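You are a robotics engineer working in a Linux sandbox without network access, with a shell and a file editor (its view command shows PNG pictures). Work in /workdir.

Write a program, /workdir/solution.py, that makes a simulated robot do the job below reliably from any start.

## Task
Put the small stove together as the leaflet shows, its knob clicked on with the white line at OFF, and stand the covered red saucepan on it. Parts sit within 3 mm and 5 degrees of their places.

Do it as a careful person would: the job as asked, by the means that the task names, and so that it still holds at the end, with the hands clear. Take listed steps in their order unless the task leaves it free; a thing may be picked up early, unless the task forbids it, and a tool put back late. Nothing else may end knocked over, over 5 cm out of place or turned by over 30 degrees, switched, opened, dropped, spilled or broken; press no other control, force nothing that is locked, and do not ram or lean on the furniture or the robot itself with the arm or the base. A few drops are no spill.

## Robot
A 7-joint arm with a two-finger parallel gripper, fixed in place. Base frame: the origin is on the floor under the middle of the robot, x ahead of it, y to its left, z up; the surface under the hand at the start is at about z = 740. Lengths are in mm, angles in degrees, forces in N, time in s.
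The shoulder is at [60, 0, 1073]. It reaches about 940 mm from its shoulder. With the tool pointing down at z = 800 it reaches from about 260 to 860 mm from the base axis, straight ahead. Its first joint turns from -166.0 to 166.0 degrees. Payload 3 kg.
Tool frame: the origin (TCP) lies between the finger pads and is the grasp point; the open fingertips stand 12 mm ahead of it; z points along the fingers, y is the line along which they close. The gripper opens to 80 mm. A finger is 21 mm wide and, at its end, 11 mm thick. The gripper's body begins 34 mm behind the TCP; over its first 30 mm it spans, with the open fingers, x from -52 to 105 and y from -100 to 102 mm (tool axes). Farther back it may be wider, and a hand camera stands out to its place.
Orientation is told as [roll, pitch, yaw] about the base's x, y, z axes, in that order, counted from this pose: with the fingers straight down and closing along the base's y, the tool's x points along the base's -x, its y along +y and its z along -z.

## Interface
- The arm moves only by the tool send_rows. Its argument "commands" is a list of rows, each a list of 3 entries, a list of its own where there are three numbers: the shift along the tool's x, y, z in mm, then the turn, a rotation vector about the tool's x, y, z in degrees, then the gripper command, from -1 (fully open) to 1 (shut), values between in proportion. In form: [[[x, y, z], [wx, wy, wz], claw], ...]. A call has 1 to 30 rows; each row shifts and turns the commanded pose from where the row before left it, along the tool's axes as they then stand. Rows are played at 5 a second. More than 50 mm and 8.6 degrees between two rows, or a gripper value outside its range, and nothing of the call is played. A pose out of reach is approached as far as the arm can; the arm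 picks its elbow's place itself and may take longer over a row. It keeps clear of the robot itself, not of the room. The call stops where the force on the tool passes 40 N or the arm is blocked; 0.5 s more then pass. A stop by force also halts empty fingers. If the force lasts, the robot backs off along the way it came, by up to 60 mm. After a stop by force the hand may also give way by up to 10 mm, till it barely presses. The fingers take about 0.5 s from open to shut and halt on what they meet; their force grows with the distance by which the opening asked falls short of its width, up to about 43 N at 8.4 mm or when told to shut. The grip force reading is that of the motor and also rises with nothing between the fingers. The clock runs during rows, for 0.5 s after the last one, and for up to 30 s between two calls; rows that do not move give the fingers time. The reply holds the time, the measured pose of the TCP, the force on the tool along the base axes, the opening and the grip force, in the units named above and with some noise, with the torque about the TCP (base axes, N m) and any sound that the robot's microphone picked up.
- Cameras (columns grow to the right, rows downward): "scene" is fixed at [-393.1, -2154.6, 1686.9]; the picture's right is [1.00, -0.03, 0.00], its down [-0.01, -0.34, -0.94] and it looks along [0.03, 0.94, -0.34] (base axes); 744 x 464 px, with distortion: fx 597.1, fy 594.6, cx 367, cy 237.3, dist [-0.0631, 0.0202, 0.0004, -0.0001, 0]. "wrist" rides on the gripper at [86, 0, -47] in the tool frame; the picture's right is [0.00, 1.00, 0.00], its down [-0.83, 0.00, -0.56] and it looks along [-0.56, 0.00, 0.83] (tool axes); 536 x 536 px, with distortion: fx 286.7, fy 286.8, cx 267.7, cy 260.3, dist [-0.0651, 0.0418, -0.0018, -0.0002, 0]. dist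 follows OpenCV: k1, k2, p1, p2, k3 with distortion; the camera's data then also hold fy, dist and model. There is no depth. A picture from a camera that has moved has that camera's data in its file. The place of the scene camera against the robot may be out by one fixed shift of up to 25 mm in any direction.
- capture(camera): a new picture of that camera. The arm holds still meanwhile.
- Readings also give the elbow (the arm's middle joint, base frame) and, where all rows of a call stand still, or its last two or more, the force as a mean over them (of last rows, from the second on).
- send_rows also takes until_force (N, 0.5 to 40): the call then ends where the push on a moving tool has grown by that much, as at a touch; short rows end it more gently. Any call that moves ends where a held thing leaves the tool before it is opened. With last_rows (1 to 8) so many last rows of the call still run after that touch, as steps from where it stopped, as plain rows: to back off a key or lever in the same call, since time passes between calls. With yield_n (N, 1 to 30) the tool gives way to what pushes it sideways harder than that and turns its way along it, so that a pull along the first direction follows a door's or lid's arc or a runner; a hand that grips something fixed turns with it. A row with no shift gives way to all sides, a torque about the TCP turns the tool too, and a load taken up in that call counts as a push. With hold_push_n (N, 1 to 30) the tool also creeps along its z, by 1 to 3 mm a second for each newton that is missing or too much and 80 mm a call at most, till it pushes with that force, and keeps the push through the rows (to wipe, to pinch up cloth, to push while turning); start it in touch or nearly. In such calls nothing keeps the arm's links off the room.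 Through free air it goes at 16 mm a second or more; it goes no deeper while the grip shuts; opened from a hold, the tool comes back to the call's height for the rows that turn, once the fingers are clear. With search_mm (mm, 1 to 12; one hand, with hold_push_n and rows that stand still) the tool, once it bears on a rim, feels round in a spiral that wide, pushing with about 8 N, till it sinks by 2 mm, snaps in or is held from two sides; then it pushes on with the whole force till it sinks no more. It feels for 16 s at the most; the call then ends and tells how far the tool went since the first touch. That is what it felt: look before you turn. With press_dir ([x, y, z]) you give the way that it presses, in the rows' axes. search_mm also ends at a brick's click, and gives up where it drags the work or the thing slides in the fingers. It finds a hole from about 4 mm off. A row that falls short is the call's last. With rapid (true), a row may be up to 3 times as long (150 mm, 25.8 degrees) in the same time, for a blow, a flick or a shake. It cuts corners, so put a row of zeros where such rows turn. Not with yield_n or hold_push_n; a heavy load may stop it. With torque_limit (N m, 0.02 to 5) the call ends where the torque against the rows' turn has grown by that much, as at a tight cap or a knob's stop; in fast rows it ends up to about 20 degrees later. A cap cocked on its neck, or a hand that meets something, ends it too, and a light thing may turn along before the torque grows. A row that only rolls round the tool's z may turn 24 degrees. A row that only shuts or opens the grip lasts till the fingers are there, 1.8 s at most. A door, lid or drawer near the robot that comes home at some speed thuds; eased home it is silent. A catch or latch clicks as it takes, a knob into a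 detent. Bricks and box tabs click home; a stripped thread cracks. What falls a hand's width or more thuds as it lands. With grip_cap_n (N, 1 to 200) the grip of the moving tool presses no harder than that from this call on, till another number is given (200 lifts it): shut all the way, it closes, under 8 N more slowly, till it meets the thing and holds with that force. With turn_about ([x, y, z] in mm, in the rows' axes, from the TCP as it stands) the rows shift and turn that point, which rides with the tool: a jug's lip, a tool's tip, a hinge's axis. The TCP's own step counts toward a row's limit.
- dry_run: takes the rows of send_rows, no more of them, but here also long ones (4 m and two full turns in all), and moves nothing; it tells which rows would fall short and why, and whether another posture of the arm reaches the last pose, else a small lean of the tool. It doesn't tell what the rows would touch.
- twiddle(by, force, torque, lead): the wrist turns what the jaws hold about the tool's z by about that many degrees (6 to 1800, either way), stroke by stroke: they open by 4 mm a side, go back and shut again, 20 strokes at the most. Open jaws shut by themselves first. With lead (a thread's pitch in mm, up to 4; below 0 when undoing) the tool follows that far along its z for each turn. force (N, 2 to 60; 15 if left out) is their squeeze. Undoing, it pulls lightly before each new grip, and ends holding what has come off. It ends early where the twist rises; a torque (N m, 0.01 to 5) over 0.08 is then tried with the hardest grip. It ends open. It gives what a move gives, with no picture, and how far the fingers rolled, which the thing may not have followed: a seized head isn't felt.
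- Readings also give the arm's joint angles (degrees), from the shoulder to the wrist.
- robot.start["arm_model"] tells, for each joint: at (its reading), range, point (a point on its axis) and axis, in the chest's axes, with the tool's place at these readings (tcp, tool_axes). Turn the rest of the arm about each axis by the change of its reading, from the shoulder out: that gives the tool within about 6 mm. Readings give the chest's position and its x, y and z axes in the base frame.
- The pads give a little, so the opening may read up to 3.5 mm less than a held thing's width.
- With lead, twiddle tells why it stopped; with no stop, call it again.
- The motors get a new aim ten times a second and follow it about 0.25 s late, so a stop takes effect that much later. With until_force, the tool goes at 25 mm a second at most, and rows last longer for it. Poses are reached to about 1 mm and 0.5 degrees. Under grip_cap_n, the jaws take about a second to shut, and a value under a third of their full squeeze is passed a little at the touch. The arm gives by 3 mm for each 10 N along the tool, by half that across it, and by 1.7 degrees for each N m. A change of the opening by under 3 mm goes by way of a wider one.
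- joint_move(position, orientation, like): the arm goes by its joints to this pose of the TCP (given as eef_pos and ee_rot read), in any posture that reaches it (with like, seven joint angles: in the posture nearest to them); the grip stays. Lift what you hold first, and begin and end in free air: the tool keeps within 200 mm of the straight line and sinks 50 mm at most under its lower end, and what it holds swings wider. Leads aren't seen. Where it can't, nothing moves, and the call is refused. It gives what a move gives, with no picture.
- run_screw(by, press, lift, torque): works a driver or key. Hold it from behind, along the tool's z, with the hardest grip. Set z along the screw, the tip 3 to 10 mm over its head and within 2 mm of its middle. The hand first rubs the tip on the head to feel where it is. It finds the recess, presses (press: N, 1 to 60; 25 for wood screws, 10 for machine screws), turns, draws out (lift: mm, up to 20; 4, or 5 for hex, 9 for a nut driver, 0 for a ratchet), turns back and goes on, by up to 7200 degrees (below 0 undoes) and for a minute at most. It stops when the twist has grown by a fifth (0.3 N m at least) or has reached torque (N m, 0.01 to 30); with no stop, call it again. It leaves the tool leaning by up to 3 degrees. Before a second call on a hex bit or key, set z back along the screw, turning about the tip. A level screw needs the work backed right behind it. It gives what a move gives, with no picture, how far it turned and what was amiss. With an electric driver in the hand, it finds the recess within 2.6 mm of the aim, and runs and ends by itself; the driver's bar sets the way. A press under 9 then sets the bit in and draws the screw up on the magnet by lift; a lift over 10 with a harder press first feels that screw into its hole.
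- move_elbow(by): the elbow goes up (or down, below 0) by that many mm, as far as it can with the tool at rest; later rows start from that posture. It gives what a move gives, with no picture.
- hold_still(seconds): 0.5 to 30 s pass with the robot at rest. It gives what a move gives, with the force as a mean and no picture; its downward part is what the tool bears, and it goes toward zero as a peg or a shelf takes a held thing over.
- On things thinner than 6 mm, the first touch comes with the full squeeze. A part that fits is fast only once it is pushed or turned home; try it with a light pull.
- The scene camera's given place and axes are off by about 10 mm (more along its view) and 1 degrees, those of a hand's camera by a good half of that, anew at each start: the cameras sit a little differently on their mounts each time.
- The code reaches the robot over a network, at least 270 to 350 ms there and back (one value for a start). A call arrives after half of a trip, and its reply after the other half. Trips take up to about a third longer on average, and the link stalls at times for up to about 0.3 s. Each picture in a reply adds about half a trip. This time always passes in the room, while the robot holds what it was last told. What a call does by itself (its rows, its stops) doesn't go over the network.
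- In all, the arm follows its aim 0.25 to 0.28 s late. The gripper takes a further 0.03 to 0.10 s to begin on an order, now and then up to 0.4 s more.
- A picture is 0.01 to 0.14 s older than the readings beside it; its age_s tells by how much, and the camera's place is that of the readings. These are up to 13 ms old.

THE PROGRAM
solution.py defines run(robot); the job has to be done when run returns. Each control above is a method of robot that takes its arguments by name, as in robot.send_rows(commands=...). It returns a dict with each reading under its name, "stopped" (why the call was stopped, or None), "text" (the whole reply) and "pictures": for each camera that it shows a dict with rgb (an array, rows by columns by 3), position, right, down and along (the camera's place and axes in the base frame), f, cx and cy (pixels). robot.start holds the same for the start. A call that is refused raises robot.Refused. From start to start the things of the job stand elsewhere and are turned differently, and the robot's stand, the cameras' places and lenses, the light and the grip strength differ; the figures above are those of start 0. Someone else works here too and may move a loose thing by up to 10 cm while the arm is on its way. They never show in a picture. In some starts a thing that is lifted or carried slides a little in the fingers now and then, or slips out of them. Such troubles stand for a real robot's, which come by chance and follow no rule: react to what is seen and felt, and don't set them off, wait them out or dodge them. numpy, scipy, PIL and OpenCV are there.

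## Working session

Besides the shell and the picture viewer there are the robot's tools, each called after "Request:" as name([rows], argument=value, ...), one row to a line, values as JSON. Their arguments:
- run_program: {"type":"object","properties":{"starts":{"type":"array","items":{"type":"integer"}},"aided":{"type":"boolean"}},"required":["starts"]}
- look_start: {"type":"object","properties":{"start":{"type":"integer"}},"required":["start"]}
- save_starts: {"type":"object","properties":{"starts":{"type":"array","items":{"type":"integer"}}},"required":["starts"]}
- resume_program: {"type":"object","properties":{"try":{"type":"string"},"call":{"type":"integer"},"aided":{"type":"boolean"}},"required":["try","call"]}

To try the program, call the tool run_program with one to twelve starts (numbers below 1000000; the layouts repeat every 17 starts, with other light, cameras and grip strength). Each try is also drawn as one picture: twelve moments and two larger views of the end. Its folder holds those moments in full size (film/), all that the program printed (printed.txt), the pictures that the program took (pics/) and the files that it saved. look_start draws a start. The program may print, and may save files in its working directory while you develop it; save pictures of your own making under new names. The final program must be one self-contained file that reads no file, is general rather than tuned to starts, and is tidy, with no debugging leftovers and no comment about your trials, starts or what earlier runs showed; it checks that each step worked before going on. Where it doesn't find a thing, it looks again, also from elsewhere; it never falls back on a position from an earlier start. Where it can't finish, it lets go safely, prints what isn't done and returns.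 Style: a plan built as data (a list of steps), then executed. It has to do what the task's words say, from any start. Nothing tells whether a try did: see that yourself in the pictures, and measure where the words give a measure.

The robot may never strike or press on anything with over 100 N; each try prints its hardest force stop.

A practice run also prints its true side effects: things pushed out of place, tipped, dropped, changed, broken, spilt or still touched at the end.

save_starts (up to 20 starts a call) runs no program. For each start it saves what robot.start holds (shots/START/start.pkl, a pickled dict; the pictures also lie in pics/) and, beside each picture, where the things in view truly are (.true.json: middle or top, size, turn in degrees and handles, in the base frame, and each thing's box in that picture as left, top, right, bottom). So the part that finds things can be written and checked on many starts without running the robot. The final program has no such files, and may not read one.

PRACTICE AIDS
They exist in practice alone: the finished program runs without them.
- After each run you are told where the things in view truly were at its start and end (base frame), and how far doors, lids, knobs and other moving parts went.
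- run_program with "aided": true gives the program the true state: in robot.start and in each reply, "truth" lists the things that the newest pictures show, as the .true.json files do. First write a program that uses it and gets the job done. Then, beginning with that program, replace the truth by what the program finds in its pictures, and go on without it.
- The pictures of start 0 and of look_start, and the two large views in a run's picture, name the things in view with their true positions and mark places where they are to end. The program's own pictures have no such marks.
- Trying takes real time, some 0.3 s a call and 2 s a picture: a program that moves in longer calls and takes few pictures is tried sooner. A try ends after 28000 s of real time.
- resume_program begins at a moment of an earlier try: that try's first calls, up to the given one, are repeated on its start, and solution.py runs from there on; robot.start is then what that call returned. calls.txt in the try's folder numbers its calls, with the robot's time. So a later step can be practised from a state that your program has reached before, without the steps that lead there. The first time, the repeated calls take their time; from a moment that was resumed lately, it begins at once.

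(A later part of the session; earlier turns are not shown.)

```bash
cd /workdir; cat src/a_geometry.py src/b_parts.py src/c_vision.py
```

```text
"""Assembles the tea burner of the leaflet and stands the covered saucepan on it.

Lengths are in mm, angles in degrees, forces in N.  A pose is a 4 x 4 matrix.
The frame of a part has its origin under its middle and z along its axis.
"""
import re
from collections import Counter
from contextlib import suppress
from copy import copy
from dataclasses import dataclass, replace
from functools import cache
from heapq import heappop, heappush
from itertools import combinations, islice, product

import cv2
import numpy as np
from scipy.optimize import differential_evolution, least_squares
from scipy.spatial.transform import Rotation

TABLE = 740.0
BOARD = TABLE + 6.0
UP = np.array([0.0, 0.0, 1.0])


class Trouble(Exception):
    """A step did not work out."""


class OutOfReach(Trouble):
    """The hand did not get to a pose, though nothing stopped it."""


# ---------------------------------------------------------------- poses

def shift(x=0.0, y=0.0, z=0.0):
    pose = np.eye(4)
    pose[:3, 3] = x, y, z
    return pose


def turn(x=0.0, y=0.0, z=0.0):
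    """The pose of a rotation vector."""
    pose = np.eye(4)
    pose[:3, :3] = cv2.Rodrigues(np.radians([x, y, z]))[0]
    return pose


def rotation_vector(pose):
    return Rotation.from_matrix(pose[:3, :3]).as_rotvec(degrees=True)


def inverse(pose):
    return np.linalg.inv(pose)


def apply(pose, points):
    return np.asarray(points, float) @ pose[:3, :3].T + pose[:3, 3]


def unit(vectors):
    return vectors / (np.linalg.norm(vectors, axis=-1, keepdims=True) + 1e-12)


def wrap(angle, period=360.0):
    return (angle + period / 2) % period - period / 2


def bearing(vector):
    return np.degrees(np.arctan2(vector[1], vector[0]))


def heading(pose):
    return bearing(pose[:3, 0])


def lean(pose):
    return np.degrees(np.arccos(np.clip(pose[2, 2], -1, 1)))


def tumbled(pose):
    return lean(pose) > 40


def upright(pose):
    return shift(*pose[:3, 3]) @ turn(z=heading(pose))


def apart(a, b):
    return np.linalg.norm(a[:3, 3] - b[:3, 3])


def angle_between(a, b):
    return np.linalg.norm(rotation_vector(inverse(a) @ b))


def around(count):
    """Unit vectors, evenly spread round the z axis."""
    angles = np.arange(count) * 2 * np.pi / count
    return np.c_[np.cos(angles), np.sin(angles), np.zeros(count)]


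# ---------------------------------------------------------------- shapes

class Box:
    def __init__(self, x, y, z, yaw=0.0):
        self.frame = turn(z=yaw)
        self.low, self.high = np.array([x, y, z], float).T

    def corners(self):
        return apply(self.frame, list(product(*zip(self.low, self.high))))

    def edges(self):
        corners = self.corners()
        return [(corners[i], corners[j]) for i, j in combinations(range(8), 2) if i ^ j in (1, 2, 4)]

    def distance(self, points):
        excess = self.excess(points)
        return np.linalg.norm(np.maximum(excess, 0), axis=0) + np.minimum(excess.max(0), 0)

    def excess(self, points):
        """How far the points lie beyond the box, one row for each of its axes."""
        local = self.frame[:3, :3].T @ points.reshape(-1, 3).T
        return np.maximum(self.low[:, None] - local, local - self.high[:, None]).reshape(3, *points.shape[:-1])

    def hides(self, points, eye):
        """Which of the points the box hides from the eye."""
        start, way = self.frame[:3, :3].T @ points.T, self.frame[:3, :3].T @ (eye - points).T + 1e-9
        a, b = (self.low[:, None] + 1 - start) / way, (self.high[:, None] - 1 - start) / way
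        return np.minimum(a, b).max(0).clip(0) < np.maximum(a, b).min(0).clip(None, 1)

    def surface(self, step):
        ticks = [np.linspace(a, b, int((b - a) / step) + 2) for a, b in zip(self.low, self.high)]
        grid = np.array(list(product(*ticks)))
        return apply(self.frame, grid[((grid == self.low) | (grid == self.high)).any(1)])


class Shape:
    """A turned profile of (radius, height) corners and boxes, with the edges that show in a picture.

    circles are (radius, height), walls pairs of those, beads (radius, height, radius of the rounding), lines pairs of
    points, rods pairs of (point, radius).
    It looks the same after a turn by its period (0 if it is round).  A rounded shape shows its silhouette only.
    Lines of sight through a thin one are checked more finely.
    """
    CELL = 0.25
    MARGIN = 40.0

    def __init__(self, profile, circles=(), walls=(), beads=(), boxes=(), lines=(), rods=(), period=0.0, rounded=False,
                 thin=False):
        self.profile = np.array(profile, float)
        self.beads = [(*circle, 0.0) for circle in circles] + list(beads)
        self.walls, self.boxes, self.lines, self.rods = walls, boxes, lines, rods
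        self.period, self.rounded = period, rounded
        self.stages = np.linspace(0, 1, 400 if thin else 70) ** 1.3
        self.radius, self.height = self.profile.max(0)
        corners = np.vstack([[self.radius, 0, self.height]] + [box.corners() for box in boxes])
        self.span = np.hypot(corners[:, 0], corners[:, 1]).max()
        self.top = corners[:, 2].max()
        size = np.array([self.height + 2 * self.MARGIN, self.radius + self.MARGIN]) / self.CELL
        section = np.zeros(size.astype(int), np.uint8)
        contour = np.round((self.profile + [0, self.MARGIN]) / self.CELL * 16).astype(np.int32)
        cv2.fillPoly(section, [contour], 1, shift=4)
        outside, inside = (cv2.distanceTransform(mask, cv2.DIST_L2, 5) for mask in (1 - section, section))
        self.gaps = (outside - inside) * self.CELL

    def profile_distance(self, points):
        rows, columns = self.gaps.shape
        column = np.hypot(points[..., 0], points[..., 1]) / self.CELL + 0.5
        row = (points[..., 2] + self.MARGIN) / self.CELL + 0.5
        return self.gaps[row.clip(0, rows - 1).astype(int), column.clip(0, columns - 1).astype(int)]

    def distance(self, points):
        return np.min([self.profile_distance(points)] + [box.distance(points) for box in self.boxes], axis=0)

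    def contains(self, points):
        inside = self.profile_distance(points) < -0.4
        for box in self.boxes:
            inside |= box.excess(points).max(0) < -0.3
        return inside

    @cache
    def surface(self, step):
        rims = [around(int(6.3 * radius / step) + 4) * radius + UP * height for radius, height in self.profile]
        return np.vstack(rims + [box.surface(step) for box in self.boxes])

    def hides(self, points, eye):
        """Which of the points the shape hides from the eye (all in the shape's frame)."""
        sight = unit(eye - points)
        middle, size = UP * self.top / 2, np.hypot(self.span, self.top / 2)
        nearest = np.maximum(((middle - points) * sight).sum(1), 0)[:, None]
        hidden = np.linalg.norm(points + nearest * sight - middle, axis=1) < size
        if hidden.any():
            first = np.maximum(nearest - size, 1.2)
            depths = (first + (nearest + size - first) * self.stages)[hidden]
            hidden[hidden] = self.contains(points[hidden, None] + depths[..., None] * sight[hidden, None]).any(1)
        return hidden

    def outline(self, eye, step):
        """Points on the edges seen from the eye, and the directions of the edges there."""
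        points, ways, lines = [], [], list(self.lines)
        for radius, height, rounding in self.beads:
            rim = around(int(np.clip(6.3 * radius / step, 16, 120)))
            core, way = rim * radius + UP * height, np.cross(UP, rim)
            for side in {rounding, -rounding}:
                points.append(core + side * unit(np.cross(way, eye - core)))
                ways.append(way)
        for (r0, z0), (r1, z1) in self.walls:
            cosine = (r0 + (r1 - r0) / (z1 - z0) * (eye[2] - z0)) / max(np.hypot(*eye[:2]), 1e-6)
            if abs(cosine) < 0.9:
                for side in (1, -1):
                    out = turn(z=bearing(eye) + side * np.degrees(np.arccos(cosine)))[:3, 0]
                    lines.append((out * r0 + UP * z0, out * r1 + UP * z1))
        for (start, r0), (end, r1) in self.rods:
            out = unit(np.cross(np.subtract(end, start), eye - start))
            lines += [(start + side * r0 * out, end + side * r1 * out) for side in (1, -1)]
        for start, end in np.array(lines, float):
            count = int(np.clip(np.linalg.norm(end - start) / step, 2, 40))
            points.append(start + (np.arange(count)[:, None] + 1) / (count + 1) * (end - start))
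            ways.append(np.tile(unit(end - start), (count, 1)))
        points, ways = np.vstack(points), np.vstack(ways)
        seen = ~self.hides(points, eye)
        if self.rounded:
            seen &= ~self.hides(points, 2 * points - eye)
        return points[seen], ways[seen]


# ---------------------------------------------------------------- the things of the job

def turned(profile, edges, walls, **more):
    """A shape whose visible circles and walls are given by the numbers of its profile's corners."""
    return Shape(profile, [profile[i] for i in edges], [(profile[i], profile[i + 1]) for i in walls], **more)


def edges_of(boxes, shortest, above=0.0):
    return [(a, b) for box in boxes for a, b in box.edges()
            if np.linalg.norm(b - a) > shortest and max(a[2], b[2]) > above]


# The stove's frame lies on the board under the burner tube, x to the stove's back.
DECK = 75.0
SPINDLE_PLACE = shift(-123.0, -82.0, DECK)
STOVE_BODY = Box((-155, 105), (-120, 120), (0, DECK))
STOVE_INLET = Box((58, 72), (-141, -120), (35, 55))
WORK_BOARD = Box((-215, 155), (-420, 420), (-6, 0))

TUBE = turned([(0, 0), (13.8, 0), (13.8, 19.5), (11.8, 22), (9.4, 22), (9.4, 14), (0, 14)], (1, 2, 3, 4), (1,))
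SPINDLE = turned([(0, 0), (11.8, 0), (11.8, 2.2), (2.8, 2.2), (2.8, 13.5), (0, 14)], (1, 2, 3), (3,))
TRAY = turned([(15, 0), (70, 0), (76, 14), (73.4, 14), (67.7, 3), (15, 3)], (2, 3, 4, 5), ())
BASE = turned([(14.8, 0), (21, 0), (21, 20), (29, 20), (29, 30), (25.3, 30), (24.6, 23), (7.8, 23), (7.8, 19),
               (14.8, 19)], range(8), (1, 3))
RING = turned([(13, 0), (23.5, 0), (23.5, 6), (29, 6), (29, 16.2), (22.8, 20.1), (13, 19.2)], range(1, 7), (1, 3))
CAP = turned([(0, 0), (10.7, 0), (10.7, 5.4), (16.2, 5.4), (16.2, 13.9), (14.8, 15.2), (0, 16)], (1, 3, 4, 5), (1, 3),
             rounded=True)

SUPPORT_BARS = [Box(x, (-2.2, 2.2), z, yaw) for yaw in (0, 90, 180, 270)
                for x, z in (((32.4, 86.4), (54.8, 64)), ((79.4, 86.4), (12, 54.8)))]
SUPPORT = turned([(77.9, 0), (84.9, 0), (84.9, 12), (77.9, 12)], (0, 1, 2, 3), (), period=90,
                 boxes=SUPPORT_BARS, lines=edges_of(SUPPORT_BARS, 6))

KNOB_RIDGE = Box((-14.4, 14.4), (-4.9, 4.9), (14, 28))
KNOB_LINE = Box((0.3, 14.6), (-1.45, 1.45), (28.3, 28.4))
KNOB = turned([(0, 0), (15.8, 0.6), (15.8, 14.3), (0, 14.3)], (1, 2), (1,), period=360, boxes=[KNOB_RIDGE],
              lines=edges_of([KNOB_RIDGE], 2, above=20) + edges_of([KNOB_LINE], 2, above=28.35))

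PAN = Shape([(0, 0), (55.5, 0), (57.6, 5), (61.7, 70), (60.9, 70.8), (60, 70), (56, 8), (53.7, 4.4), (0, 4.4)],
            circles=[(53.7, 4.4)], walls=[((58.15, 5.4), (61.9, 67.4))], beads=[(53.25, 2.9, 4.0), (60.9, 70, 1.1)],
            boxes=[Box((62, 177), (-5, 5), (63, 69))], rods=[(((82, 0, 61.4), 8.0), ((170, 0, 71.9), 9.6))], period=360,
            thin=True)
LID = turned([(0, 0), (57, 0), (57, 7), (64, 7), (64, 9), (35, 17), (6, 20), (6, 25), (12.6, 25), (12.6, 35.3),
              (11, 36.6), (0, 37)], (4, 8, 9), (8,))


def patch(radii, height):
    return np.vstack([around(16) * radius + UP * height for radius in radii])


def strip(start, end):
    return np.linspace(start, end, 12)


def lying(*leans):
    """The ways in which a part lies upside down, or on its side at these leans."""
    return [turn(x=180)] + [turn(z=yaw) @ turn(x=angle) for angle in leans for yaw in range(0, 360, 30)]


@dataclass(eq=False)
class Part:
    """A loose part: the circles (radii, height) by which it is found, the colours of spots on it, how steeply it
    may stand, and the ways in which it may come to lie after a fall."""
    name: str
    shape: Shape
    rims: tuple
    colours: tuple
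    steepest: float = 18.0
    rests: list = ()


BAR_TOPS = np.vstack([apply(turn(z=yaw), strip((36, 0, 64), (84, 0, 64))) for yaw in (0, 90, 180, 270)])
PARTS = {part.name: part for part in (
    Part("drip tray", TRAY, ((76, 73.4), 14), (("pale", patch((25, 45, 60), 3)),), 6.0),
    Part("burner base", BASE, ((29, 25.3, 7.8), 29), (("grey", patch((12, 17, 27), 28)),), rests=lying(68)),
    Part("flame ring", RING, ((29, 13), 17), (("brass", patch((16, 21, 26), 19)),), rests=lying(90)),
    Part("burner cap", CAP, ((16.3,), 14), (("black", patch((4, 8, 13), 15.5)),), 24.0, lying(90)),
    Part("pan support", SUPPORT, ((77.9, 84.9), 9), (("black", patch((80.5, 82.5), 12)), ("black", BAR_TOPS)), 6.0),
    Part("knob", KNOB, ((15.8,), 11),
         (("black", patch((10, 13), 14)), ("line", strip((3, 0, 28.4), (12, 0, 28.4))),
          ("black", strip((-12, 0, 28.3), (-3, 0, 28.3)))), rests=lying(90, 128)),
    Part("saucepan", PAN, ((62, 59.8), 69.5),
         (("pale", patch((15, 30, 45), 69.5)), ("handle", strip((90, 0, 62.3), (170, 0, 71.9)))), 4.0),
    Part("lid", LID, ((64,), 9), (("red", patch((25, 40, 55), 15)), ("black", patch((4, 8), 37))), 6.0),
)}
SHAPES = {"burner tube": TUBE, "spindle": SPINDLE, **{name: part.shape for name, part in PARTS.items()}}


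# ---------------------------------------------------------------- pictures

def finger_boxes(opening):
    """Both fingers in the tool frame: the pad, the bend and the root of each."""
    half = opening / 2
    sections = ((10.5, (0, 11), (-9, 12)), (10.5, (2, 18), (-22, -9)), (10.5, (8, 26), (-38, -22)))
    return [Box((-width, width), sorted(side * (half + y) for y in across), z)
            for side in (1, -1) for width, across, z in sections]


class Mount:
    """How far the hand camera sits off its stated place, and how firmly that is known in each direction."""

    def __init__(self):
        self.error = np.eye(4)
        self.firmness = np.zeros((6, 6))


class Picture:
    STATED_MOUNT = shift(85.75, 0, -47.3) @ turn(y=-34.2) @ turn(z=90)

    def __init__(self, data, opening, mount):
        self.mount, self.opening = mount, opening
        self.rgb = np.ascontiguousarray(data["rgb"], np.uint8)
        self.stated = shift(*data["position"])
        left, _, right = np.linalg.svd(np.array([data["right"], data["down"], data["along"]], float).T)
        self.stated[:3, :3] = left @ right
        self.focal = np.array([data["f"], data.get("fy", data["f"])], float)
        self.centre = np.array([data["cx"], data["cy"]], float)
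        self.distortion = np.array(data.get("dist", np.zeros(5)), float)
        self.tool = self.stated @ inverse(self.STATED_MOUNT)
        self.free = self.mask_hand()
        self.carried = []
        self.balanced = (self.rgb / self.white()).astype(np.float32)
        self.tones = cv2.GaussianBlur(np.sqrt(0.85 * self.balanced + 0.02), (0, 0), 0.6)

    @property
    def pose(self):
        return self.stated @ self.mount.error

    @property
    def eye(self):
        return self.pose[:3, 3]

    def white(self):
        """The colour that pale grey things have in this picture."""
        colours = self.rgb[::4, ::4].reshape(-1, 3).astype(float)
        most, least = colours.max(1), colours.min(1)
        pale = colours[(least > 0.7 * most) & (most > 60) & (most < 245)]
        return np.median(pale, axis=0) if len(pale) > 100 else np.full(3, 150.0)

    def mask_hand(self):
        mask = np.ones(self.rgb.shape[:2], np.uint8)
        for box in finger_boxes(self.opening):
            cv2.fillConvexPoly(mask, cv2.convexHull(self.project(apply(self.tool, box.corners())).astype(np.int32)), 0)
        mask[-45:] = 0
        uncertain = np.array_equal(self.mount.error, np.eye(4))
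        size = 51 if uncertain else 7
        return cv2.erode(mask, np.ones((size, size), np.uint8)) > 0

    def project(self, points):
        pose = self.pose
        local = (points - pose[:3, 3]) @ pose[:3, :3]
        depth = np.maximum(local[..., 2], 1e-3)
        x, y = (local[..., 0] / depth).clip(-2, 2), (local[..., 1] / depth).clip(-2, 2)
        k1, k2, p1, p2, k3 = self.distortion
        r2 = x * x + y * y
        gain = 1 + r2 * (k1 + r2 * (k2 + r2 * k3))
        return np.stack([x * gain + 2 * p1 * x * y + p2 * (r2 + 2 * x * x),
                         y * gain + 2 * p2 * x * y + p1 * (r2 + 2 * y * y)], -1) * self.focal + self.centre

    def rays(self, pixels):
        """Unit directions in the camera's frame."""
        flat = ((pixels - self.centre) / self.focal).reshape(-1, 1, 2)
        flat = cv2.undistortPoints(flat, np.eye(3), self.distortion).reshape(-1, 2)
        return unit(np.c_[flat, np.ones(len(flat))])

    def shows(self, pixels):
        rows, columns = self.free.shape
        u, v = pixels[..., 0], pixels[..., 1]
        inside = (u > 2) & (u < columns - 3) & (v > 2) & (v < rows - 3)
        return inside & self.free[v.clip(0, rows - 1).astype(int), u.clip(0, columns - 1).astype(int)]

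    def sees(self, places, screens=()):
        """Which places are in view.  screens are the (shape, pose) of things that may stand in the way."""
        seen = self.shows(self.project(places))
        for screen, frame in [*screens, *self.carried]:
            if seen.any():
                seen[seen] = ~screen.hides(apply(inverse(frame), places[seen]), apply(inverse(frame), self.eye))
        return seen

    def colours(self, places):
        return self.sample(self.project(places)[None], self.balanced)

    def sample(self, pixels, image=None):
        """Colours at a two-dimensional array of pixels."""
        pixels = pixels.astype(np.float32)
        return cv2.remap(self.tones if image is None else image, pixels[..., 0], pixels[..., 1],
                         cv2.INTER_LINEAR, borderMode=cv2.BORDER_REPLICATE)


def ramp(values, low, high):
    return np.clip((values - low) / (high - low), 0, 1)


def tint(name, colours):
    """How well white-balanced colours answer to the name, from 0 to 1."""
    hue, saturation, value = np.moveaxis(cv2.cvtColor(colours, cv2.COLOR_RGB2HSV), -1, 0)
    if name == "black":
        return ramp(value, 0.7, 0.4) * ramp(saturation * value, 0.14, 0.07)
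    if name == "pale":
        return ramp(value, 0.35, 0.55) * ramp(saturation, 0.42, 0.28)
    if name == "grey":
        return ramp(value, 0.2, 0.36) * ramp(saturation, 0.42, 0.28)
    if name == "line":
        return ramp(value, 1.1, 1.4)
    if name == "brass":
        return ramp(abs(hue - 41), 13, 8) * ramp(saturation, 0.3, 0.5)
    return ramp(abs(wrap(hue - 2)), 15, 9) * ramp(saturation, 0.3, 0.5)


def calibrate(pictures, mount):
    """Finds the camera's mounting error from features that several pictures share.

    Returns the places of those features.
    """
    sift = cv2.SIFT_create(contrastThreshold=0.012)
    features = []
    for picture in pictures:
        grey = cv2.cvtColor(picture.rgb, cv2.COLOR_RGB2GRAY)
        keys, descriptors = sift.detectAndCompute(grey, picture.free.astype(np.uint8))
        if len(keys) > 10:
            features.append((picture, picture.rays(np.array([key.pt for key in keys]) - 0.25), descriptors))
    matches = []
    for (a, rays_a, keys_a), (b, rays_b, keys_b) in combinations(features, 2):
        for best, second in cv2.BFMatcher().knnMatch(keys_a, keys_b, k=2):
            if best.distance < 0.8 * second.distance:
                matches.append((a.stated, rays_a[best.queryIdx], b.stated, rays_b[best.trainIdx]))
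    if len(matches) < 100:
        raise Trouble("too little shows in the pictures to calibrate the camera")
    pose_a, ray_a, pose_b, ray_b = (np.array(column) for column in zip(*matches))

    def crossing(x):
        error = shift(*x[:3]) @ turn(*x[3:])
        a, b = pose_a @ error, pose_b @ error
        way_a, way_b = np.einsum("nij,nj->ni", a[:, :3, :3], ray_a), np.einsum("nij,nj->ni", b[:, :3, :3], ray_b)
        normal, base = np.cross(way_a, way_b), b[:, :3, 3] - a[:, :3, 3]
        size = np.linalg.norm(normal, axis=1) + 1e-9
        depth_a, depth_b = ((np.cross(base, way) * normal).sum(1) / size ** 2 for way in (way_b, way_a))
        miss = (base * normal).sum(1) / size / (np.hypot(depth_a, depth_b) + 1e-9) * pictures[0].focal[0]
        places = a[:, :3, 3] + way_a * depth_a[:, None]
        sound = (np.minimum(depth_a, depth_b) > 80) & (size > 0.1) & (abs(places[:, 2] - TABLE - 130) < 145)
        return miss, places, sound

    x = np.zeros(6)
    for limit in (14.0, 5.0, 2.0, 1.0):
        miss, places, sound = crossing(x)
        sound &= abs(miss) < limit
        solution = least_squares(lambda x: np.r_[crossing(x)[0][sound], 0.02 * x], x, loss="cauchy", f_scale=limit / 4)
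        x = solution.x
    if sound.sum() < 80:
        raise Trouble("the pictures do not agree on the camera's place")
    mount.error, mount.firmness = shift(*x[:3]) @ turn(*x[3:]), np.linalg.qr(solution.jac, mode="r")
    for picture in pictures:
        picture.free = picture.mask_hand()
    return crossing(x)[1][sound]


def recalibrate(sightings, mount, rough):
    """Refines the mounting error from (picture, place) sightings of one landmark, whose height is known.

    Returns the landmark's place.
    """
    pixels = [picture.project(place) for picture, place in sightings]
    error = mount.error

    def misses(x):
        mount.error = error @ shift(*x[:3]) @ turn(*x[3:6])
        seen = [picture.project(rough + x[6:]) - pixel for (picture, _), pixel in zip(sightings, pixels)]
        return np.r_[np.ravel(seen), 0.25 * mount.firmness @ x[:6], 0.8 * x[8]]

    x = least_squares(misses, np.zeros(9), loss="soft_l1", f_scale=0.6).x
    log("recal", x, misses(x))
    mount.error = error @ shift(*x[:3]) @ turn(*x[3:6])
    return rough + x[6:]


# ---------------------------------------------------------------- fitting shapes to pictures

PROFILE_STEP = 0.5
EDGE_CONTRAST = 0.03
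RANDOM = np.random.default_rng(0)


def nudged(shape, pose, change):
    """The pose after a shift and a turn about the shape's middle, both in its own frame."""
    middle = shift(z=shape.height / 2)
    return pose @ middle @ shift(*change[:3]) @ turn(*change[3:]) @ inverse(middle)


def levelled(shape, pose):
    middle = shift(z=shape.top / 2)
    return upright(pose @ middle) @ inverse(middle)


def resting(shape, pose, height):
    """The pose raised or lowered until the shape lies on the ground at this height."""
    return shift(z=height - apply(pose, shape.surface(3.0))[:, 2].min()) @ pose


def edge_profiles(shape, pose, pictures, screens, reach):
    """Edge strength across each visible edge point, and how far a change of pose moves the point across."""
    ticks = np.arange(-reach - PROFILE_STEP, reach + PROFILE_STEP * 1.5, PROFILE_STEP)
    profiles, slopes = [np.zeros((0, len(ticks) - 2))], [np.zeros((0, 6))]
    for picture in pictures:
        eye = apply(inverse(pose), picture.eye)
        points, ways = shape.outline(eye, 3.0 * np.linalg.norm(eye) / picture.focal[0])
        places = apply(pose, points)
        pixels = picture.project(places)
        seen = picture.sees(places, screens)
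        if seen.sum() < 6:
            continue
        points, ways, pixels = points[seen], ways[seen], pixels[seen]
        along = unit(picture.project(apply(pose, points + 0.05 * ways)) - pixels)
        across = along[:, ::-1] * [1, -1]
        line = pixels[:, None] + ticks[:, None] * across[:, None]
        before, after = (picture.sample(line + side * along[:, None]) for side in (-0.8, 0.8))
        rise = np.linalg.norm((before + after)[:, 2:] - (before + after)[:, :-2], axis=-1) / 2
        skew = np.linalg.norm(after - before, axis=-1)[:, 1:-1] / 1.6
        profiles.append(np.maximum(rise - skew, 0))
        moved = [picture.project(apply(nudged(shape, pose, 0.05 * change), points)) for change in np.eye(6)]
        slopes.append(np.stack([((after - pixels) * across).sum(1) / 0.05 for after in moved], 1))
    return np.vstack(profiles), np.vstack(slopes)


def ridges(profiles, blur):
    """Marks the places of the edges in the profiles, nearly regardless of their contrast."""
    peak = profiles >= cv2.dilate(profiles, np.ones((1, 3), np.uint8))
    marks = peak * profiles ** 2 / (profiles ** 2 + EDGE_CONTRAST ** 2)
    widest = int(2.5 * blur / PROFILE_STEP)
    padded = np.pad(marks, ((0, 0), (widest, widest)))
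    return np.max([padded[:, widest + k:widest + k + marks.shape[1]] * np.exp(-0.5 * (k * PROFILE_STEP / blur) ** 2)
                   for k in range(-widest, widest + 1)], axis=0)


@dataclass
class Fit:
    pose: np.ndarray
    score: float = 0.0
    points: int = 0
    colour: float = 0.0


def fit(shape, guess, pictures, spread, screens=()):
    """Fits the shape's edges to the pictures.

    spread is how far the guess may be out along and about its x, y and z.
    The score is the share of the edges that the pictures bear out.
    """
    spread = np.array(spread, float) * [1, 1, 1, 1, 1, bool(shape.period)]
    change = np.zeros(6)
    for scale, blur in ((1.0, 1.6), (0.4, 1.0)):
        reach = 30 * scale
        profiles, slopes = edge_profiles(shape, nudged(shape, guess, change), pictures, screens, reach)
        if len(profiles) < 15:
            return Fit(guess)
        some = slice(None, None, len(profiles) // 500 + 1)
        marks, slopes = ridges(profiles[some], blur), slopes[some]
        best = np.zeros((1, 6))
        for count, size in ((3000, 0.6), (1000, 0.25), (600, 0.1)):
            parents = best[RANDOM.integers(len(best), size=count)]
            trials = np.vstack([best, parents + RANDOM.normal(size=(count, 6)) * spread * scale * size])
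            index = np.rint((trials @ slopes.T + reach) / PROFILE_STEP).astype(int).clip(0, marks.shape[1] - 1)
            merit = marks[np.arange(len(marks)), index].mean(1)
            merit -= 0.01 * (((change + trials) / (spread + 1e-9)) ** 2).sum(1)
            best = trials[np.argsort(-merit)[:12]]
        change += best[0]
    for blur in (1.2, 0.8, 0.8):
        reach = 4.0
        profiles, slopes = edge_profiles(shape, nudged(shape, guess, change), pictures, screens, reach)
        if len(profiles) < 15:
            return Fit(guess)
        rows = np.arange(len(profiles))
        ticks = np.arange(profiles.shape[1]) * PROFILE_STEP - reach
        merit = ridges(profiles, 0.1) * np.exp(-0.5 * (ticks / blur) ** 2)
        index = merit[:, 1:-1].argmax(1) + 1
        left, top, right = (profiles[rows, index + k] for k in (-1, 0, 1))
        offset = ticks[index] + PROFILE_STEP * ((right - left) / (2 * (2 * top - left - right) + 1e-9)).clip(-0.5, 0.5)
        weight = merit[rows, index]
        stiffness = 4.0 / (spread + 1e-4) ** 2
        change += np.linalg.solve((slopes.T * weight) @ slopes + np.diag(stiffness),
                                  (slopes.T * weight) @ offset - stiffness * change)
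    return Fit(nudged(shape, guess, change), float(weight.mean()), len(weight))


def fit_widening(shape, guess, pictures, spreads, screens):
    """Fits with each spread in turn, going on from the last fit only where the next is clearly better."""
    best = fit(shape, guess, pictures, spreads[0], screens)
    for spread in spreads[1:]:
        result = fit(shape, best.pose, pictures, spread, screens)
        if result.score > best.score + 0.08 and result.points > 0.6 * best.points:
            best = result
    return best
```

```bash
cd /workdir; cat src/d_search.py src/e_arm.py
```

```text
# ---------------------------------------------------------------- searching

class Plan:
    """The pictures redrawn as one view from above of a level area."""

    def __init__(self, pictures, frame, half_size, cell, screens=()):
        self.frame, self.cell = frame, cell
        y, x = np.meshgrid(*(np.arange(-half, half + cell / 2, cell) for half in half_size[::-1]))
        self.places = apply(frame, np.stack([x, y, np.zeros_like(x)], -1))
        self.views = []
        for picture in pictures:
            sight = picture.eye - self.places
            distance = np.linalg.norm(sight, axis=-1)
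            weight = picture.sees(self.places, screens) * ((sight[..., 2] / distance) ** 2 * 300 / distance) ** 2
            if weight.any():
                self.views.append((picture, picture.project(self.places), weight.astype(np.float32)))
        self.weight = sum(weight for _, _, weight in self.views) + np.full(x.shape, 1e-3, np.float32)

    def mean(self, measure):
        total = sum(weight * measure(picture, pixels) for picture, pixels, weight in self.views)
        return total / self.weight

    def tint(self, name):
        return self.mean(lambda picture, pixels: tint(name, picture.sample(pixels, picture.balanced)))

    def roundness(self, radii):
        """How much of circles of these radii shows round each place."""
        def directions(picture, pixels):
            tones = picture.sample(pixels)
            gx, gy = (cv2.Sobel(tones, -1, dx, 1 - dx, scale=0.25) for dx in (0, 1))
            return ((gx + 1j * gy) ** 2).sum(-1) / ((gx ** 2 + gy ** 2).sum(-1) + 0.07 ** 2)

        edges = self.mean(directions)
        offsets = self.offsets(max(radii) + 4)
        kernel = sum(np.exp(-0.5 * ((abs(offsets) - radius) / 1.2) ** 2) / radius ** 0.5 for radius in radii)
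        kernel = kernel / kernel.sum() * np.exp(2j * np.angle(offsets))
        return self.correlate(edges.real, kernel.real) + self.correlate(edges.imag, kernel.imag)

    def offsets(self, half_size):
        ticks = np.arange(-int(half_size / self.cell), int(half_size / self.cell) + 1) * self.cell
        return ticks[:, None] + 1j * ticks

    @staticmethod
    def correlate(values, kernel):
        return cv2.filter2D(np.float32(values), -1, np.float32(kernel), borderType=cv2.BORDER_CONSTANT)

    def peaks(self, values, count, least):
        """The places of the highest local maxima."""
        tops = (values >= cv2.dilate(values, np.ones((9, 9), np.uint8))) & (values > max(least, 0.3 * values.max()))
        return self.places[tops][np.argsort(-values[tops])[:count]]


def find_board(pictures):
    """The rough frame of the stove, from the white board that it stands on."""
    plan = Plan(pictures, shift(300, 0, BOARD), (900, 1200), 6.0)
    pale = (2 * plan.tint("pale") - 1) * (plan.weight > 0.01)
    best = (0.45, None)
    for yaw in np.arange(-90, 90, 1.5):
        local = plan.offsets(500) * np.exp(-1j * np.radians(yaw))
        beyond = np.maximum(abs(local.real) - 185, abs(local.imag) - 420)
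        inner, outer = (beyond < 0) & (beyond > -60), (beyond > 0) & (beyond < 40)
        match = plan.correlate(pale, (inner / inner.sum() - outer / outer.sum()) / 2)
        if match.max() > best[0]:
            best = (match.max(), shift(*plan.places.reshape(-1, 3)[match.argmax()]) @ turn(z=yaw))
    frame = best[1]
    if frame is None:
        raise Trouble("the stove's board does not show")
    return frame @ turn(z=0 if frame[:3, 0] @ frame[:3, 3] > 0 else 180) @ shift(x=30)


def best_views(pictures, pose, shape, screens, count=4):
    """The pictures that show a shape at this pose best."""
    spots = apply(pose, around(12) * shape.radius + UP * shape.height)
    worth = [picture.sees(spots, screens).mean() ** 2 / apart(picture.pose, pose) for picture in pictures]
    return [pictures[i] for i in np.argsort(worth)[::-1][:count] if worth[i] > 0]


def find_stove(pictures, rough):
    """The stove's frame, from its burner tube and its spindle."""
    found = []
    for shape, place, radii, height in ((TUBE, shift(z=DECK), (9.4, 13.8), 21), (SPINDLE, SPINDLE_PLACE, (11.8,), 2)):
        plan = Plan(pictures, rough @ place @ shift(z=height), (130, 130), 1.0)
        guesses = [shift(*spot - UP * height) for spot in plan.peaks(plan.roundness(radii), 3, 0.05)]
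        found.append([fit(shape, guess, best_views(pictures, guess, shape, (), 6), (2, 2, 1, 0, 0, 0))
                      for guess in guesses])
    span = np.hypot(*SPINDLE_PLACE[:2, 3])
    pairs = [(tube, spindle) for tube, spindle in product(*found)
             if abs(apart(tube.pose, spindle.pose) - span) < 3 and min(tube.score, spindle.score) > 0.25]
    if not pairs:
        raise Trouble("the burner tube and the spindle do not show")
    tube, spindle = max(pairs, key=lambda pair: pair[0].score + pair[1].score)
    return stove_frame(tube.pose, spindle.pose)


def stove_frame(tube, spindle):
    yaw = bearing(spindle[:3, 3] - tube[:3, 3]) - bearing(SPINDLE_PLACE[:3, 3])
    return shift(*tube[:2, 3], BOARD) @ turn(z=wrap(yaw))


def find_leaflet(spots, stove):
    """The leaflet's stand as (box, pose), from the places of the features on its face."""
    local = apply(inverse(stove), spots)
    local = local[(local[:, 0] > 150) & (local[:, 0] < 520) & (local[:, 2] > 35) & (abs(local[:, 1]) < 400)]
    slope = np.tan(np.radians(29))
    foot, yaw, sides = 180.0, 0.0, (-300, 300)
    if len(local) > 20:
        feet = local[:, 0] - slope * local[:, 2]
        line = least_squares(lambda x: feet - x[0] - x[1] * local[:, 1], [np.median(feet), 0], loss="cauchy", f_scale=3)
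        across = np.percentile(local[abs(line.fun) < 10, 1], [1, 99]) if (abs(line.fun) < 10).sum() > 15 else None
        if across is not None:
            foot, yaw, sides = line.x[0], -np.degrees(line.x[1]), (across[1] - 425, across[0] + 425)
    return Box((0, 150), sides, (-60, 300)), stove @ shift(x=foot) @ turn(z=yaw) @ turn(y=29)


def spot_match(name, spots, pose, picture):
    """How well each spot of a part answers to the name.  A line and a handle are judged against their two sides."""
    places = apply(pose, spots)

    def beside(offset):
        return np.vstack([picture.colours(places + side * offset) for side in (-1, 1)])

    if name == "handle":
        across = unit(np.cross(pose[:3, 0], picture.eye - places))
        flanks, sides = beside(6 * across), beside(13 * across)
        return tint("black", flanks).max(0) * ramp((sides.mean(-1) / (0.02 + flanks.mean(-1))).min(0), 1.0, 1.5)
    colours = picture.colours(places)
    if name == "line":
        colours /= 0.02 + beside(3.2 * pose[:3, 1]).mean(0)
    return tint(name, colours)[0]


def colour_match(part, pose, pictures, screens):
    """How well the part's groups of coloured spots show, the worst above all."""
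    name, spots = part.colours[0]
    shares = []
    for name, spots in [(name, spots * [1, 1, 0.6])] if tumbled(pose) else part.colours:
        values = [value for picture in pictures
                  for value in spot_match(name, spots, pose, picture)[picture.sees(apply(pose, spots), screens)]]
        if len(values) > 3:
            shares.append(np.mean(values))
    return float(min(shares) + np.mean(shares)) / 2 if shares else 0.0


def headed(part, pose, pictures, screens, margin=0.0):
    """The pose turned to where the part's last group of spots shows best, if that is better by the margin.

    Hidden spots count as absent.
    """
    name, spots = part.colours[-1]

    def showing(option):
        return np.mean([spot_match(name, spots, option, picture) * picture.sees(apply(option, spots), screens)
                        for picture in pictures])

    best = max((pose @ turn(z=yaw) for yaw in np.arange(0, part.shape.period, 2.0)), key=showing)
    return best if showing(best) > showing(pose) + margin else pose


def merit(result):
    """How good a fit is.  A part is taken to lean only where that is clearly better."""
    return result.score * (0.2 + result.colour) * (1.0 if lean(result.pose) < 0.5 else 0.9)


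def examine(part, guess, pictures, spread, screens=()):
    result = fit(part.shape, guess, pictures, spread, screens)
    result.colour = colour_match(part, result.pose, pictures, screens)
    return result


def convincing(result):
    return result.score > 0.3 and result.colour > 0.45


def borne_out(result):
    """Whether a close fit shows the part.  A short outline is soon met by chance, so there colour counts too."""
    return result.score > 0.56 or (result.score > 0.33 and (result.points > 200 or convincing(result)))


def beyond_doubt(result):
    return result.score > 0.62 and result.colour > 0.75


def identify(part, guess, pictures, screens):
    """Fits the part round a rough place, level or leaning, whichever way it is turned."""
    yaws = range(0, 360, 30) if part.shape is KNOB else [0]
    if pictures and part.shape in (SUPPORT, PAN):
        guess = headed(part, guess, pictures, screens)
    results = []
    for start, tilt in ((levelled(part.shape, guess), 0.0), (guess, 0.7 * part.steepest)):
        spread = np.array([4, 4, 4, tilt, tilt, 15 if part.shape is KNOB else 4])
        best = max((examine(part, start @ turn(z=yaw), pictures, spread, screens) for yaw in yaws), key=merit)
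        results += [best] + [examine(part, best.pose, pictures, spread * scale, screens) for scale in (0.8, 0.4)]
    return max(results, key=merit)


def identify_fallen(part, spot, pictures, screens):
    """Fits of a part that has fallen over at a spot on the ground."""
    guesses = [resting(part.shape, shift(*spot) @ rest @ shift(z=-part.shape.top / 2), spot[2]) for rest in part.rests]
    results = [examine(part, guess, pictures, (5, 5, 5, 10, 10, 10), screens) for guess in guesses]
    for best in sorted(results, key=merit)[-3:]:
        results += [examine(part, best.pose @ turn(z=yaw), pictures, (2, 2, 2, 8, 8, 15), screens)
                    for yaw in (range(0, 180, 30) if part.shape.period else [0])]
    return results


def search(part, pictures, area, half_size, screens, lies):
    """Fits of the part, standing or lying, to the likeliest places on a level area."""
    radii, height = part.rims
    name, spots = part.colours[0]
    boxes = [screen for screen in screens if isinstance(screen[0], Box)]
    plan = Plan(pictures, area @ shift(z=height), half_size, 1.5, boxes)
    if not plan.views:
        return []
    inner, outer = np.hypot(spots[:, 0], spots[:, 1]).min() - 1, np.hypot(spots[:, 0], spots[:, 1]).max() + 1
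    ring = (abs(plan.offsets(outer)) >= inner) & (abs(plan.offsets(outer)) <= outer)
    likely = (plan.roundness(radii) + 0.02).clip(0) * plan.correlate(plan.tint(name), ring / ring.sum()) ** 2
    results = []
    for spot in plan.peaks(likely, 5, 0.015):
        guess = shift(*spot - UP * height)
        if any(shape in (KNOB, CAP) and apart(guess, pose) < 20 for shape, pose in screens):
            continue
        views = best_views(pictures, guess, part.shape, screens)
        if lies:
            results += identify_fallen(part, guess[:3, 3], views, screens)
        else:
            results.append(identify(part, guess, views, screens))
        if any(map(beyond_doubt, results)):
            break
    return results


# ---------------------------------------------------------------- the arm

SHOULDER = np.array([60.0, 0.0, 1073.0])
UPPER_ARM, FOREARM, WRIST_OFFSET = 327.0, 393.0, 88.0
DOWN = turn(y=180)
FULLY_OPEN = 80.0
FINGERTIP = 12.0


def wrist_of(tool):
    return apply(tool, [0, 0, -207]) - SHOULDER


def forearm_dip(span):
    """How much more steeply the forearm points down than the line from the shoulder to a wrist this far off."""
    return 12 + np.degrees(np.arccos(min(1.0, (span ** 2 + FOREARM ** 2 - UPPER_ARM ** 2) / (2 * span * FOREARM))))


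def wrist_frame(tool, swing):
    """Where the arm's wrist lies, with the elbow swung off the top by an angle.  y is the axis of the sixth joint."""
    hub = forearm = wrist_of(tool)
    for _ in range(4):
        axis = unit(np.cross(forearm, tool[:3, 2]))
        centre = hub + WRIST_OFFSET * np.cross(axis, tool[:3, 2])
        dip = forearm_dip(np.linalg.norm(centre))
        forearm = apply(turn(*unit(centre) * swing) @ turn(*unit(np.cross(UP, centre)) * dip), centre)
    along = unit(forearm - axis * (forearm @ axis))
    frame = shift(*centre + SHOULDER)
    frame[:3, :3] = np.c_[np.cross(axis, along), axis, along]
    return frame


def attitude(tool):
    """The tool's lean from straight down, as a rotation vector, and its yaw within the last joint's range."""
    level = tool @ DOWN
    swing = unit(np.cross(UP, level[:3, 2])) * lean(level)
    middle = bearing(wrist_of(tool)) + 45
    return swing, middle + wrap(heading(turn(*-swing) @ level) - middle)


def stretch(tool):
    wrist = wrist_of(tool)
    along = wrist @ tool[:3, 2]
    return np.hypot(np.linalg.norm(wrist - along * tool[:3, 2]) - WRIST_OFFSET, along)


def twist(tool):
    """How far the last joint is from the middle of its range."""
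    return abs(attitude(tool)[1] - bearing(wrist_of(tool)) - 45)


def wrist_bend(tool):
    """How much more steeply the tool points down than the forearm.  Below zero the wrist flips over."""
    wrist = wrist_of(tool)
    outward = unit(wrist * [1, 1, 0])
    tool_dip, wrist_dip = (bearing([way @ outward, -way[2]]) for way in (tool[:3, 2], wrist))
    return tool_dip - wrist_dip - forearm_dip(stretch(tool))


def reachable(tool):
    return stretch(tool) < 716 and twist(tool) < 155 and np.hypot(*wrist_of(tool)[:2]) > 230


def course(start, end, stride):
    """The poses on the way from start to end, at most a stride apart, setting off and arriving gently.

    Where the arm can do it, the tool's lean turns with its yaw, which keeps a held thing level.
    """
    (swing_a, yaw_a), (swing_b, yaw_b) = attitude(start), attitude(end)
    own_a, own_b = apply(turn(z=-yaw_a), swing_a), apply(turn(z=-yaw_b), swing_b)
    turning = np.hypot(max(np.linalg.norm(swing_b - swing_a), np.linalg.norm(own_b - own_a)), yaw_b - yaw_a)
    count = int(max(apart(start, end) / stride, turning / 7.2)) + 1
    steps = np.ones(count) if stride < 10 or count < 2 else np.r_[1 / 3, 2 / 3, np.ones(count - 1), 2 / 3, 1 / 3]
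    stages = [(t, shift(*start[:3, 3] + t * (end - start)[:3, 3]), turn(z=yaw_a + t * (yaw_b - yaw_a)))
              for t in np.cumsum(steps) / steps.sum()]
    level = [place @ yaw @ turn(*own_a + t * (own_b - own_a)) @ DOWN for t, place, yaw in stages]
    if all(reachable(pose) and stretch(pose) < max(700, stretch(start), stretch(end)) + 1 for pose in level):
        return level
    return [place @ turn(*swing_a + t * (swing_b - swing_a)) @ yaw @ DOWN for t, place, yaw in stages]


def viewpoint(target, towards, tilt, distance):
    """The tool pose from which the camera looks at the target, along a heading and a tilt off straight down."""
    tool = shift(*target) @ turn(z=towards) @ turn(y=-tilt) @ shift(z=distance) @ turn(x=180) @ turn(z=-90)
    tool = tool @ inverse(Picture.STATED_MOUNT)
    for _ in range(80):
        if stretch(tool) > 700:
            tool = shift(*-5 * unit(wrist_of(tool))) @ tool
    return tool


class Arm:
    def __init__(self, robot):
        self.robot = robot
        self.mount = Mount()
        self.bias = np.eye(4)
        self.latched = False
        self.read(robot.start)
        self.aim = self.reading
        self.claw = float(np.clip(1 - self.opening / 40, -1, 1))

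    @property
    def pose(self):
        """The tool's pose, reckoned as the pictures reckon it."""
        return self.reading @ self.bias

    def call(self, control, **arguments):
        try:
            return getattr(self.robot, control)(**arguments)
        except self.robot.Refused as refusal:
            raise Trouble(f"the robot refused: {refusal}") from refusal

    def read(self, reply):
        self.reading = shift(*reply["eef_pos"])
        self.reading[:3, :3] = Rotation.from_euler("xyz", reply["ee_rot"], degrees=True).as_matrix() @ DOWN[:3, :3]
        self.opening = reply["grip_width"]
        log(); self.force = np.array(reply["contact_force"], float)
        self.leaning = "leant on" in reply["text"]
        self.joints = reply["joint angles"]
        for sound in re.findall("snap|click|pop", str(reply.get("heard", ""))):
            self.latched = sound != "pop"
        return reply

    def rows(self, poses):
        """The rows that lead from the present aim through these poses."""
        aims = [self.aim] + [pose @ inverse(self.bias) for pose in poses]
        changes = [inverse(a) @ b for a, b in zip(aims, aims[1:])]
        return [[change[:3, 3].tolist(), rotation_vector(change).tolist(), self.claw] for change in changes]

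    def through(self, goals, stride):
        return [pose for a, b in zip([self.aim @ self.bias, *goals], goals) for pose in course(a, b, stride)]

    def play(self, poses, **options):
        """Goes through the poses, one a row.  Returns why the arm was stopped, or None.

        The arm comes to rest a little off its aim, so the aim is reckoned from both the rows and the readings.
        """
        for first in range(0, len(poses), 30):
            some = poses[first:first + 30]
            stopped = self.read(self.call("send_rows", commands=self.rows(some), **options))["stopped"]
            aim = some[-1] @ inverse(self.bias)
            miss = inverse(aim) @ self.reading
            share = 1.0 if stopped or apart(aim, self.reading) > 5 else 0.35
            self.aim = aim @ shift(*share * miss[:3, 3]) @ turn(*share * rotation_vector(miss))
            if stopped:
                return stopped
        return None

    def follow(self, goals, stride, **options):
        return self.play(self.through(goals, stride), **options)

    def can_follow(self, *goals):
        legs = [course(a, b, 40.0) for a, b in zip([self.aim @ self.bias, *goals], goals)]
        every = sum(map(len, legs)) // (30 - len(legs)) + 1
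        poses = [pose for leg in legs for pose in leg[::-every][::-1]]
        reply = self.call("dry_run", commands=self.rows(poses))
        log("  dry", len(poses), reply["text"]) if reply.get("would fall short") else None
        return not reply.get("would fall short")

    def move(self, *goals, stride=40.0, **options):
        stopped = self.follow(goals, stride, **options)
        if stopped:
            raise Trouble(f"the arm was stopped: {stopped}")
        if apart(self.pose, goals[-1]) > 12 or angle_between(self.pose, goals[-1]) > 4:
            raise OutOfReach("the arm fell short of a pose")

    def settle(self, goal, **options):
        """Moves to the goal and takes out what is left of the arm's error."""
        for _ in range(2):
            if apart(self.pose, goal) > 1.1 or angle_between(self.pose, goal) > 1.0:
                self.move(goal, stride=8.0, **options)
                log("    settle", inverse(goal) @ self.pose)

    def contorted(self):
        """Whether the shoulder joints have wound up against each other, which costs reach and precision."""
        return abs(self.joints[2]) > 65

    def unwind(self):
        """Takes the posture with the elbow on top.  The tool comes back to its pose, but needs room meanwhile."""
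        azimuth = bearing(wrist_of(self.reading))
        angles = Rotation.from_matrix((self.reading @ DOWN)[:3, :3]).as_euler("xyz", degrees=True)
        self.read(self.call("joint_move", position=self.reading[:3, 3].tolist(), orientation=angles.tolist(),
                            like=[float(azimuth), -5, 0, 115, 0, 70, float(azimuth - attitude(self.reading)[1])]))
        self.aim = self.reading
        log("  unwound", self.joints)

    def feel_for_hole(self):
        """Feels round with the held thing, which bears on a rim, until it sinks."""
        self.play([self.pose] * 2, hold_push_n=8, search_mm=5, press_dir=(-self.reading[2, :3]).tolist())
        self.aim = self.reading

    def grip(self, opening, **options):
        self.claw = float(np.clip(1 - opening / 40, -1, 1))
        self.play([self.aim @ self.bias], **options)

    def picture(self):
        data = self.call("capture", camera="wrist")["pictures"]["wrist"]
        picture = Picture(data, self.opening, self.mount)
        self.bias = inverse(self.reading) @ picture.tool
        return picture
```

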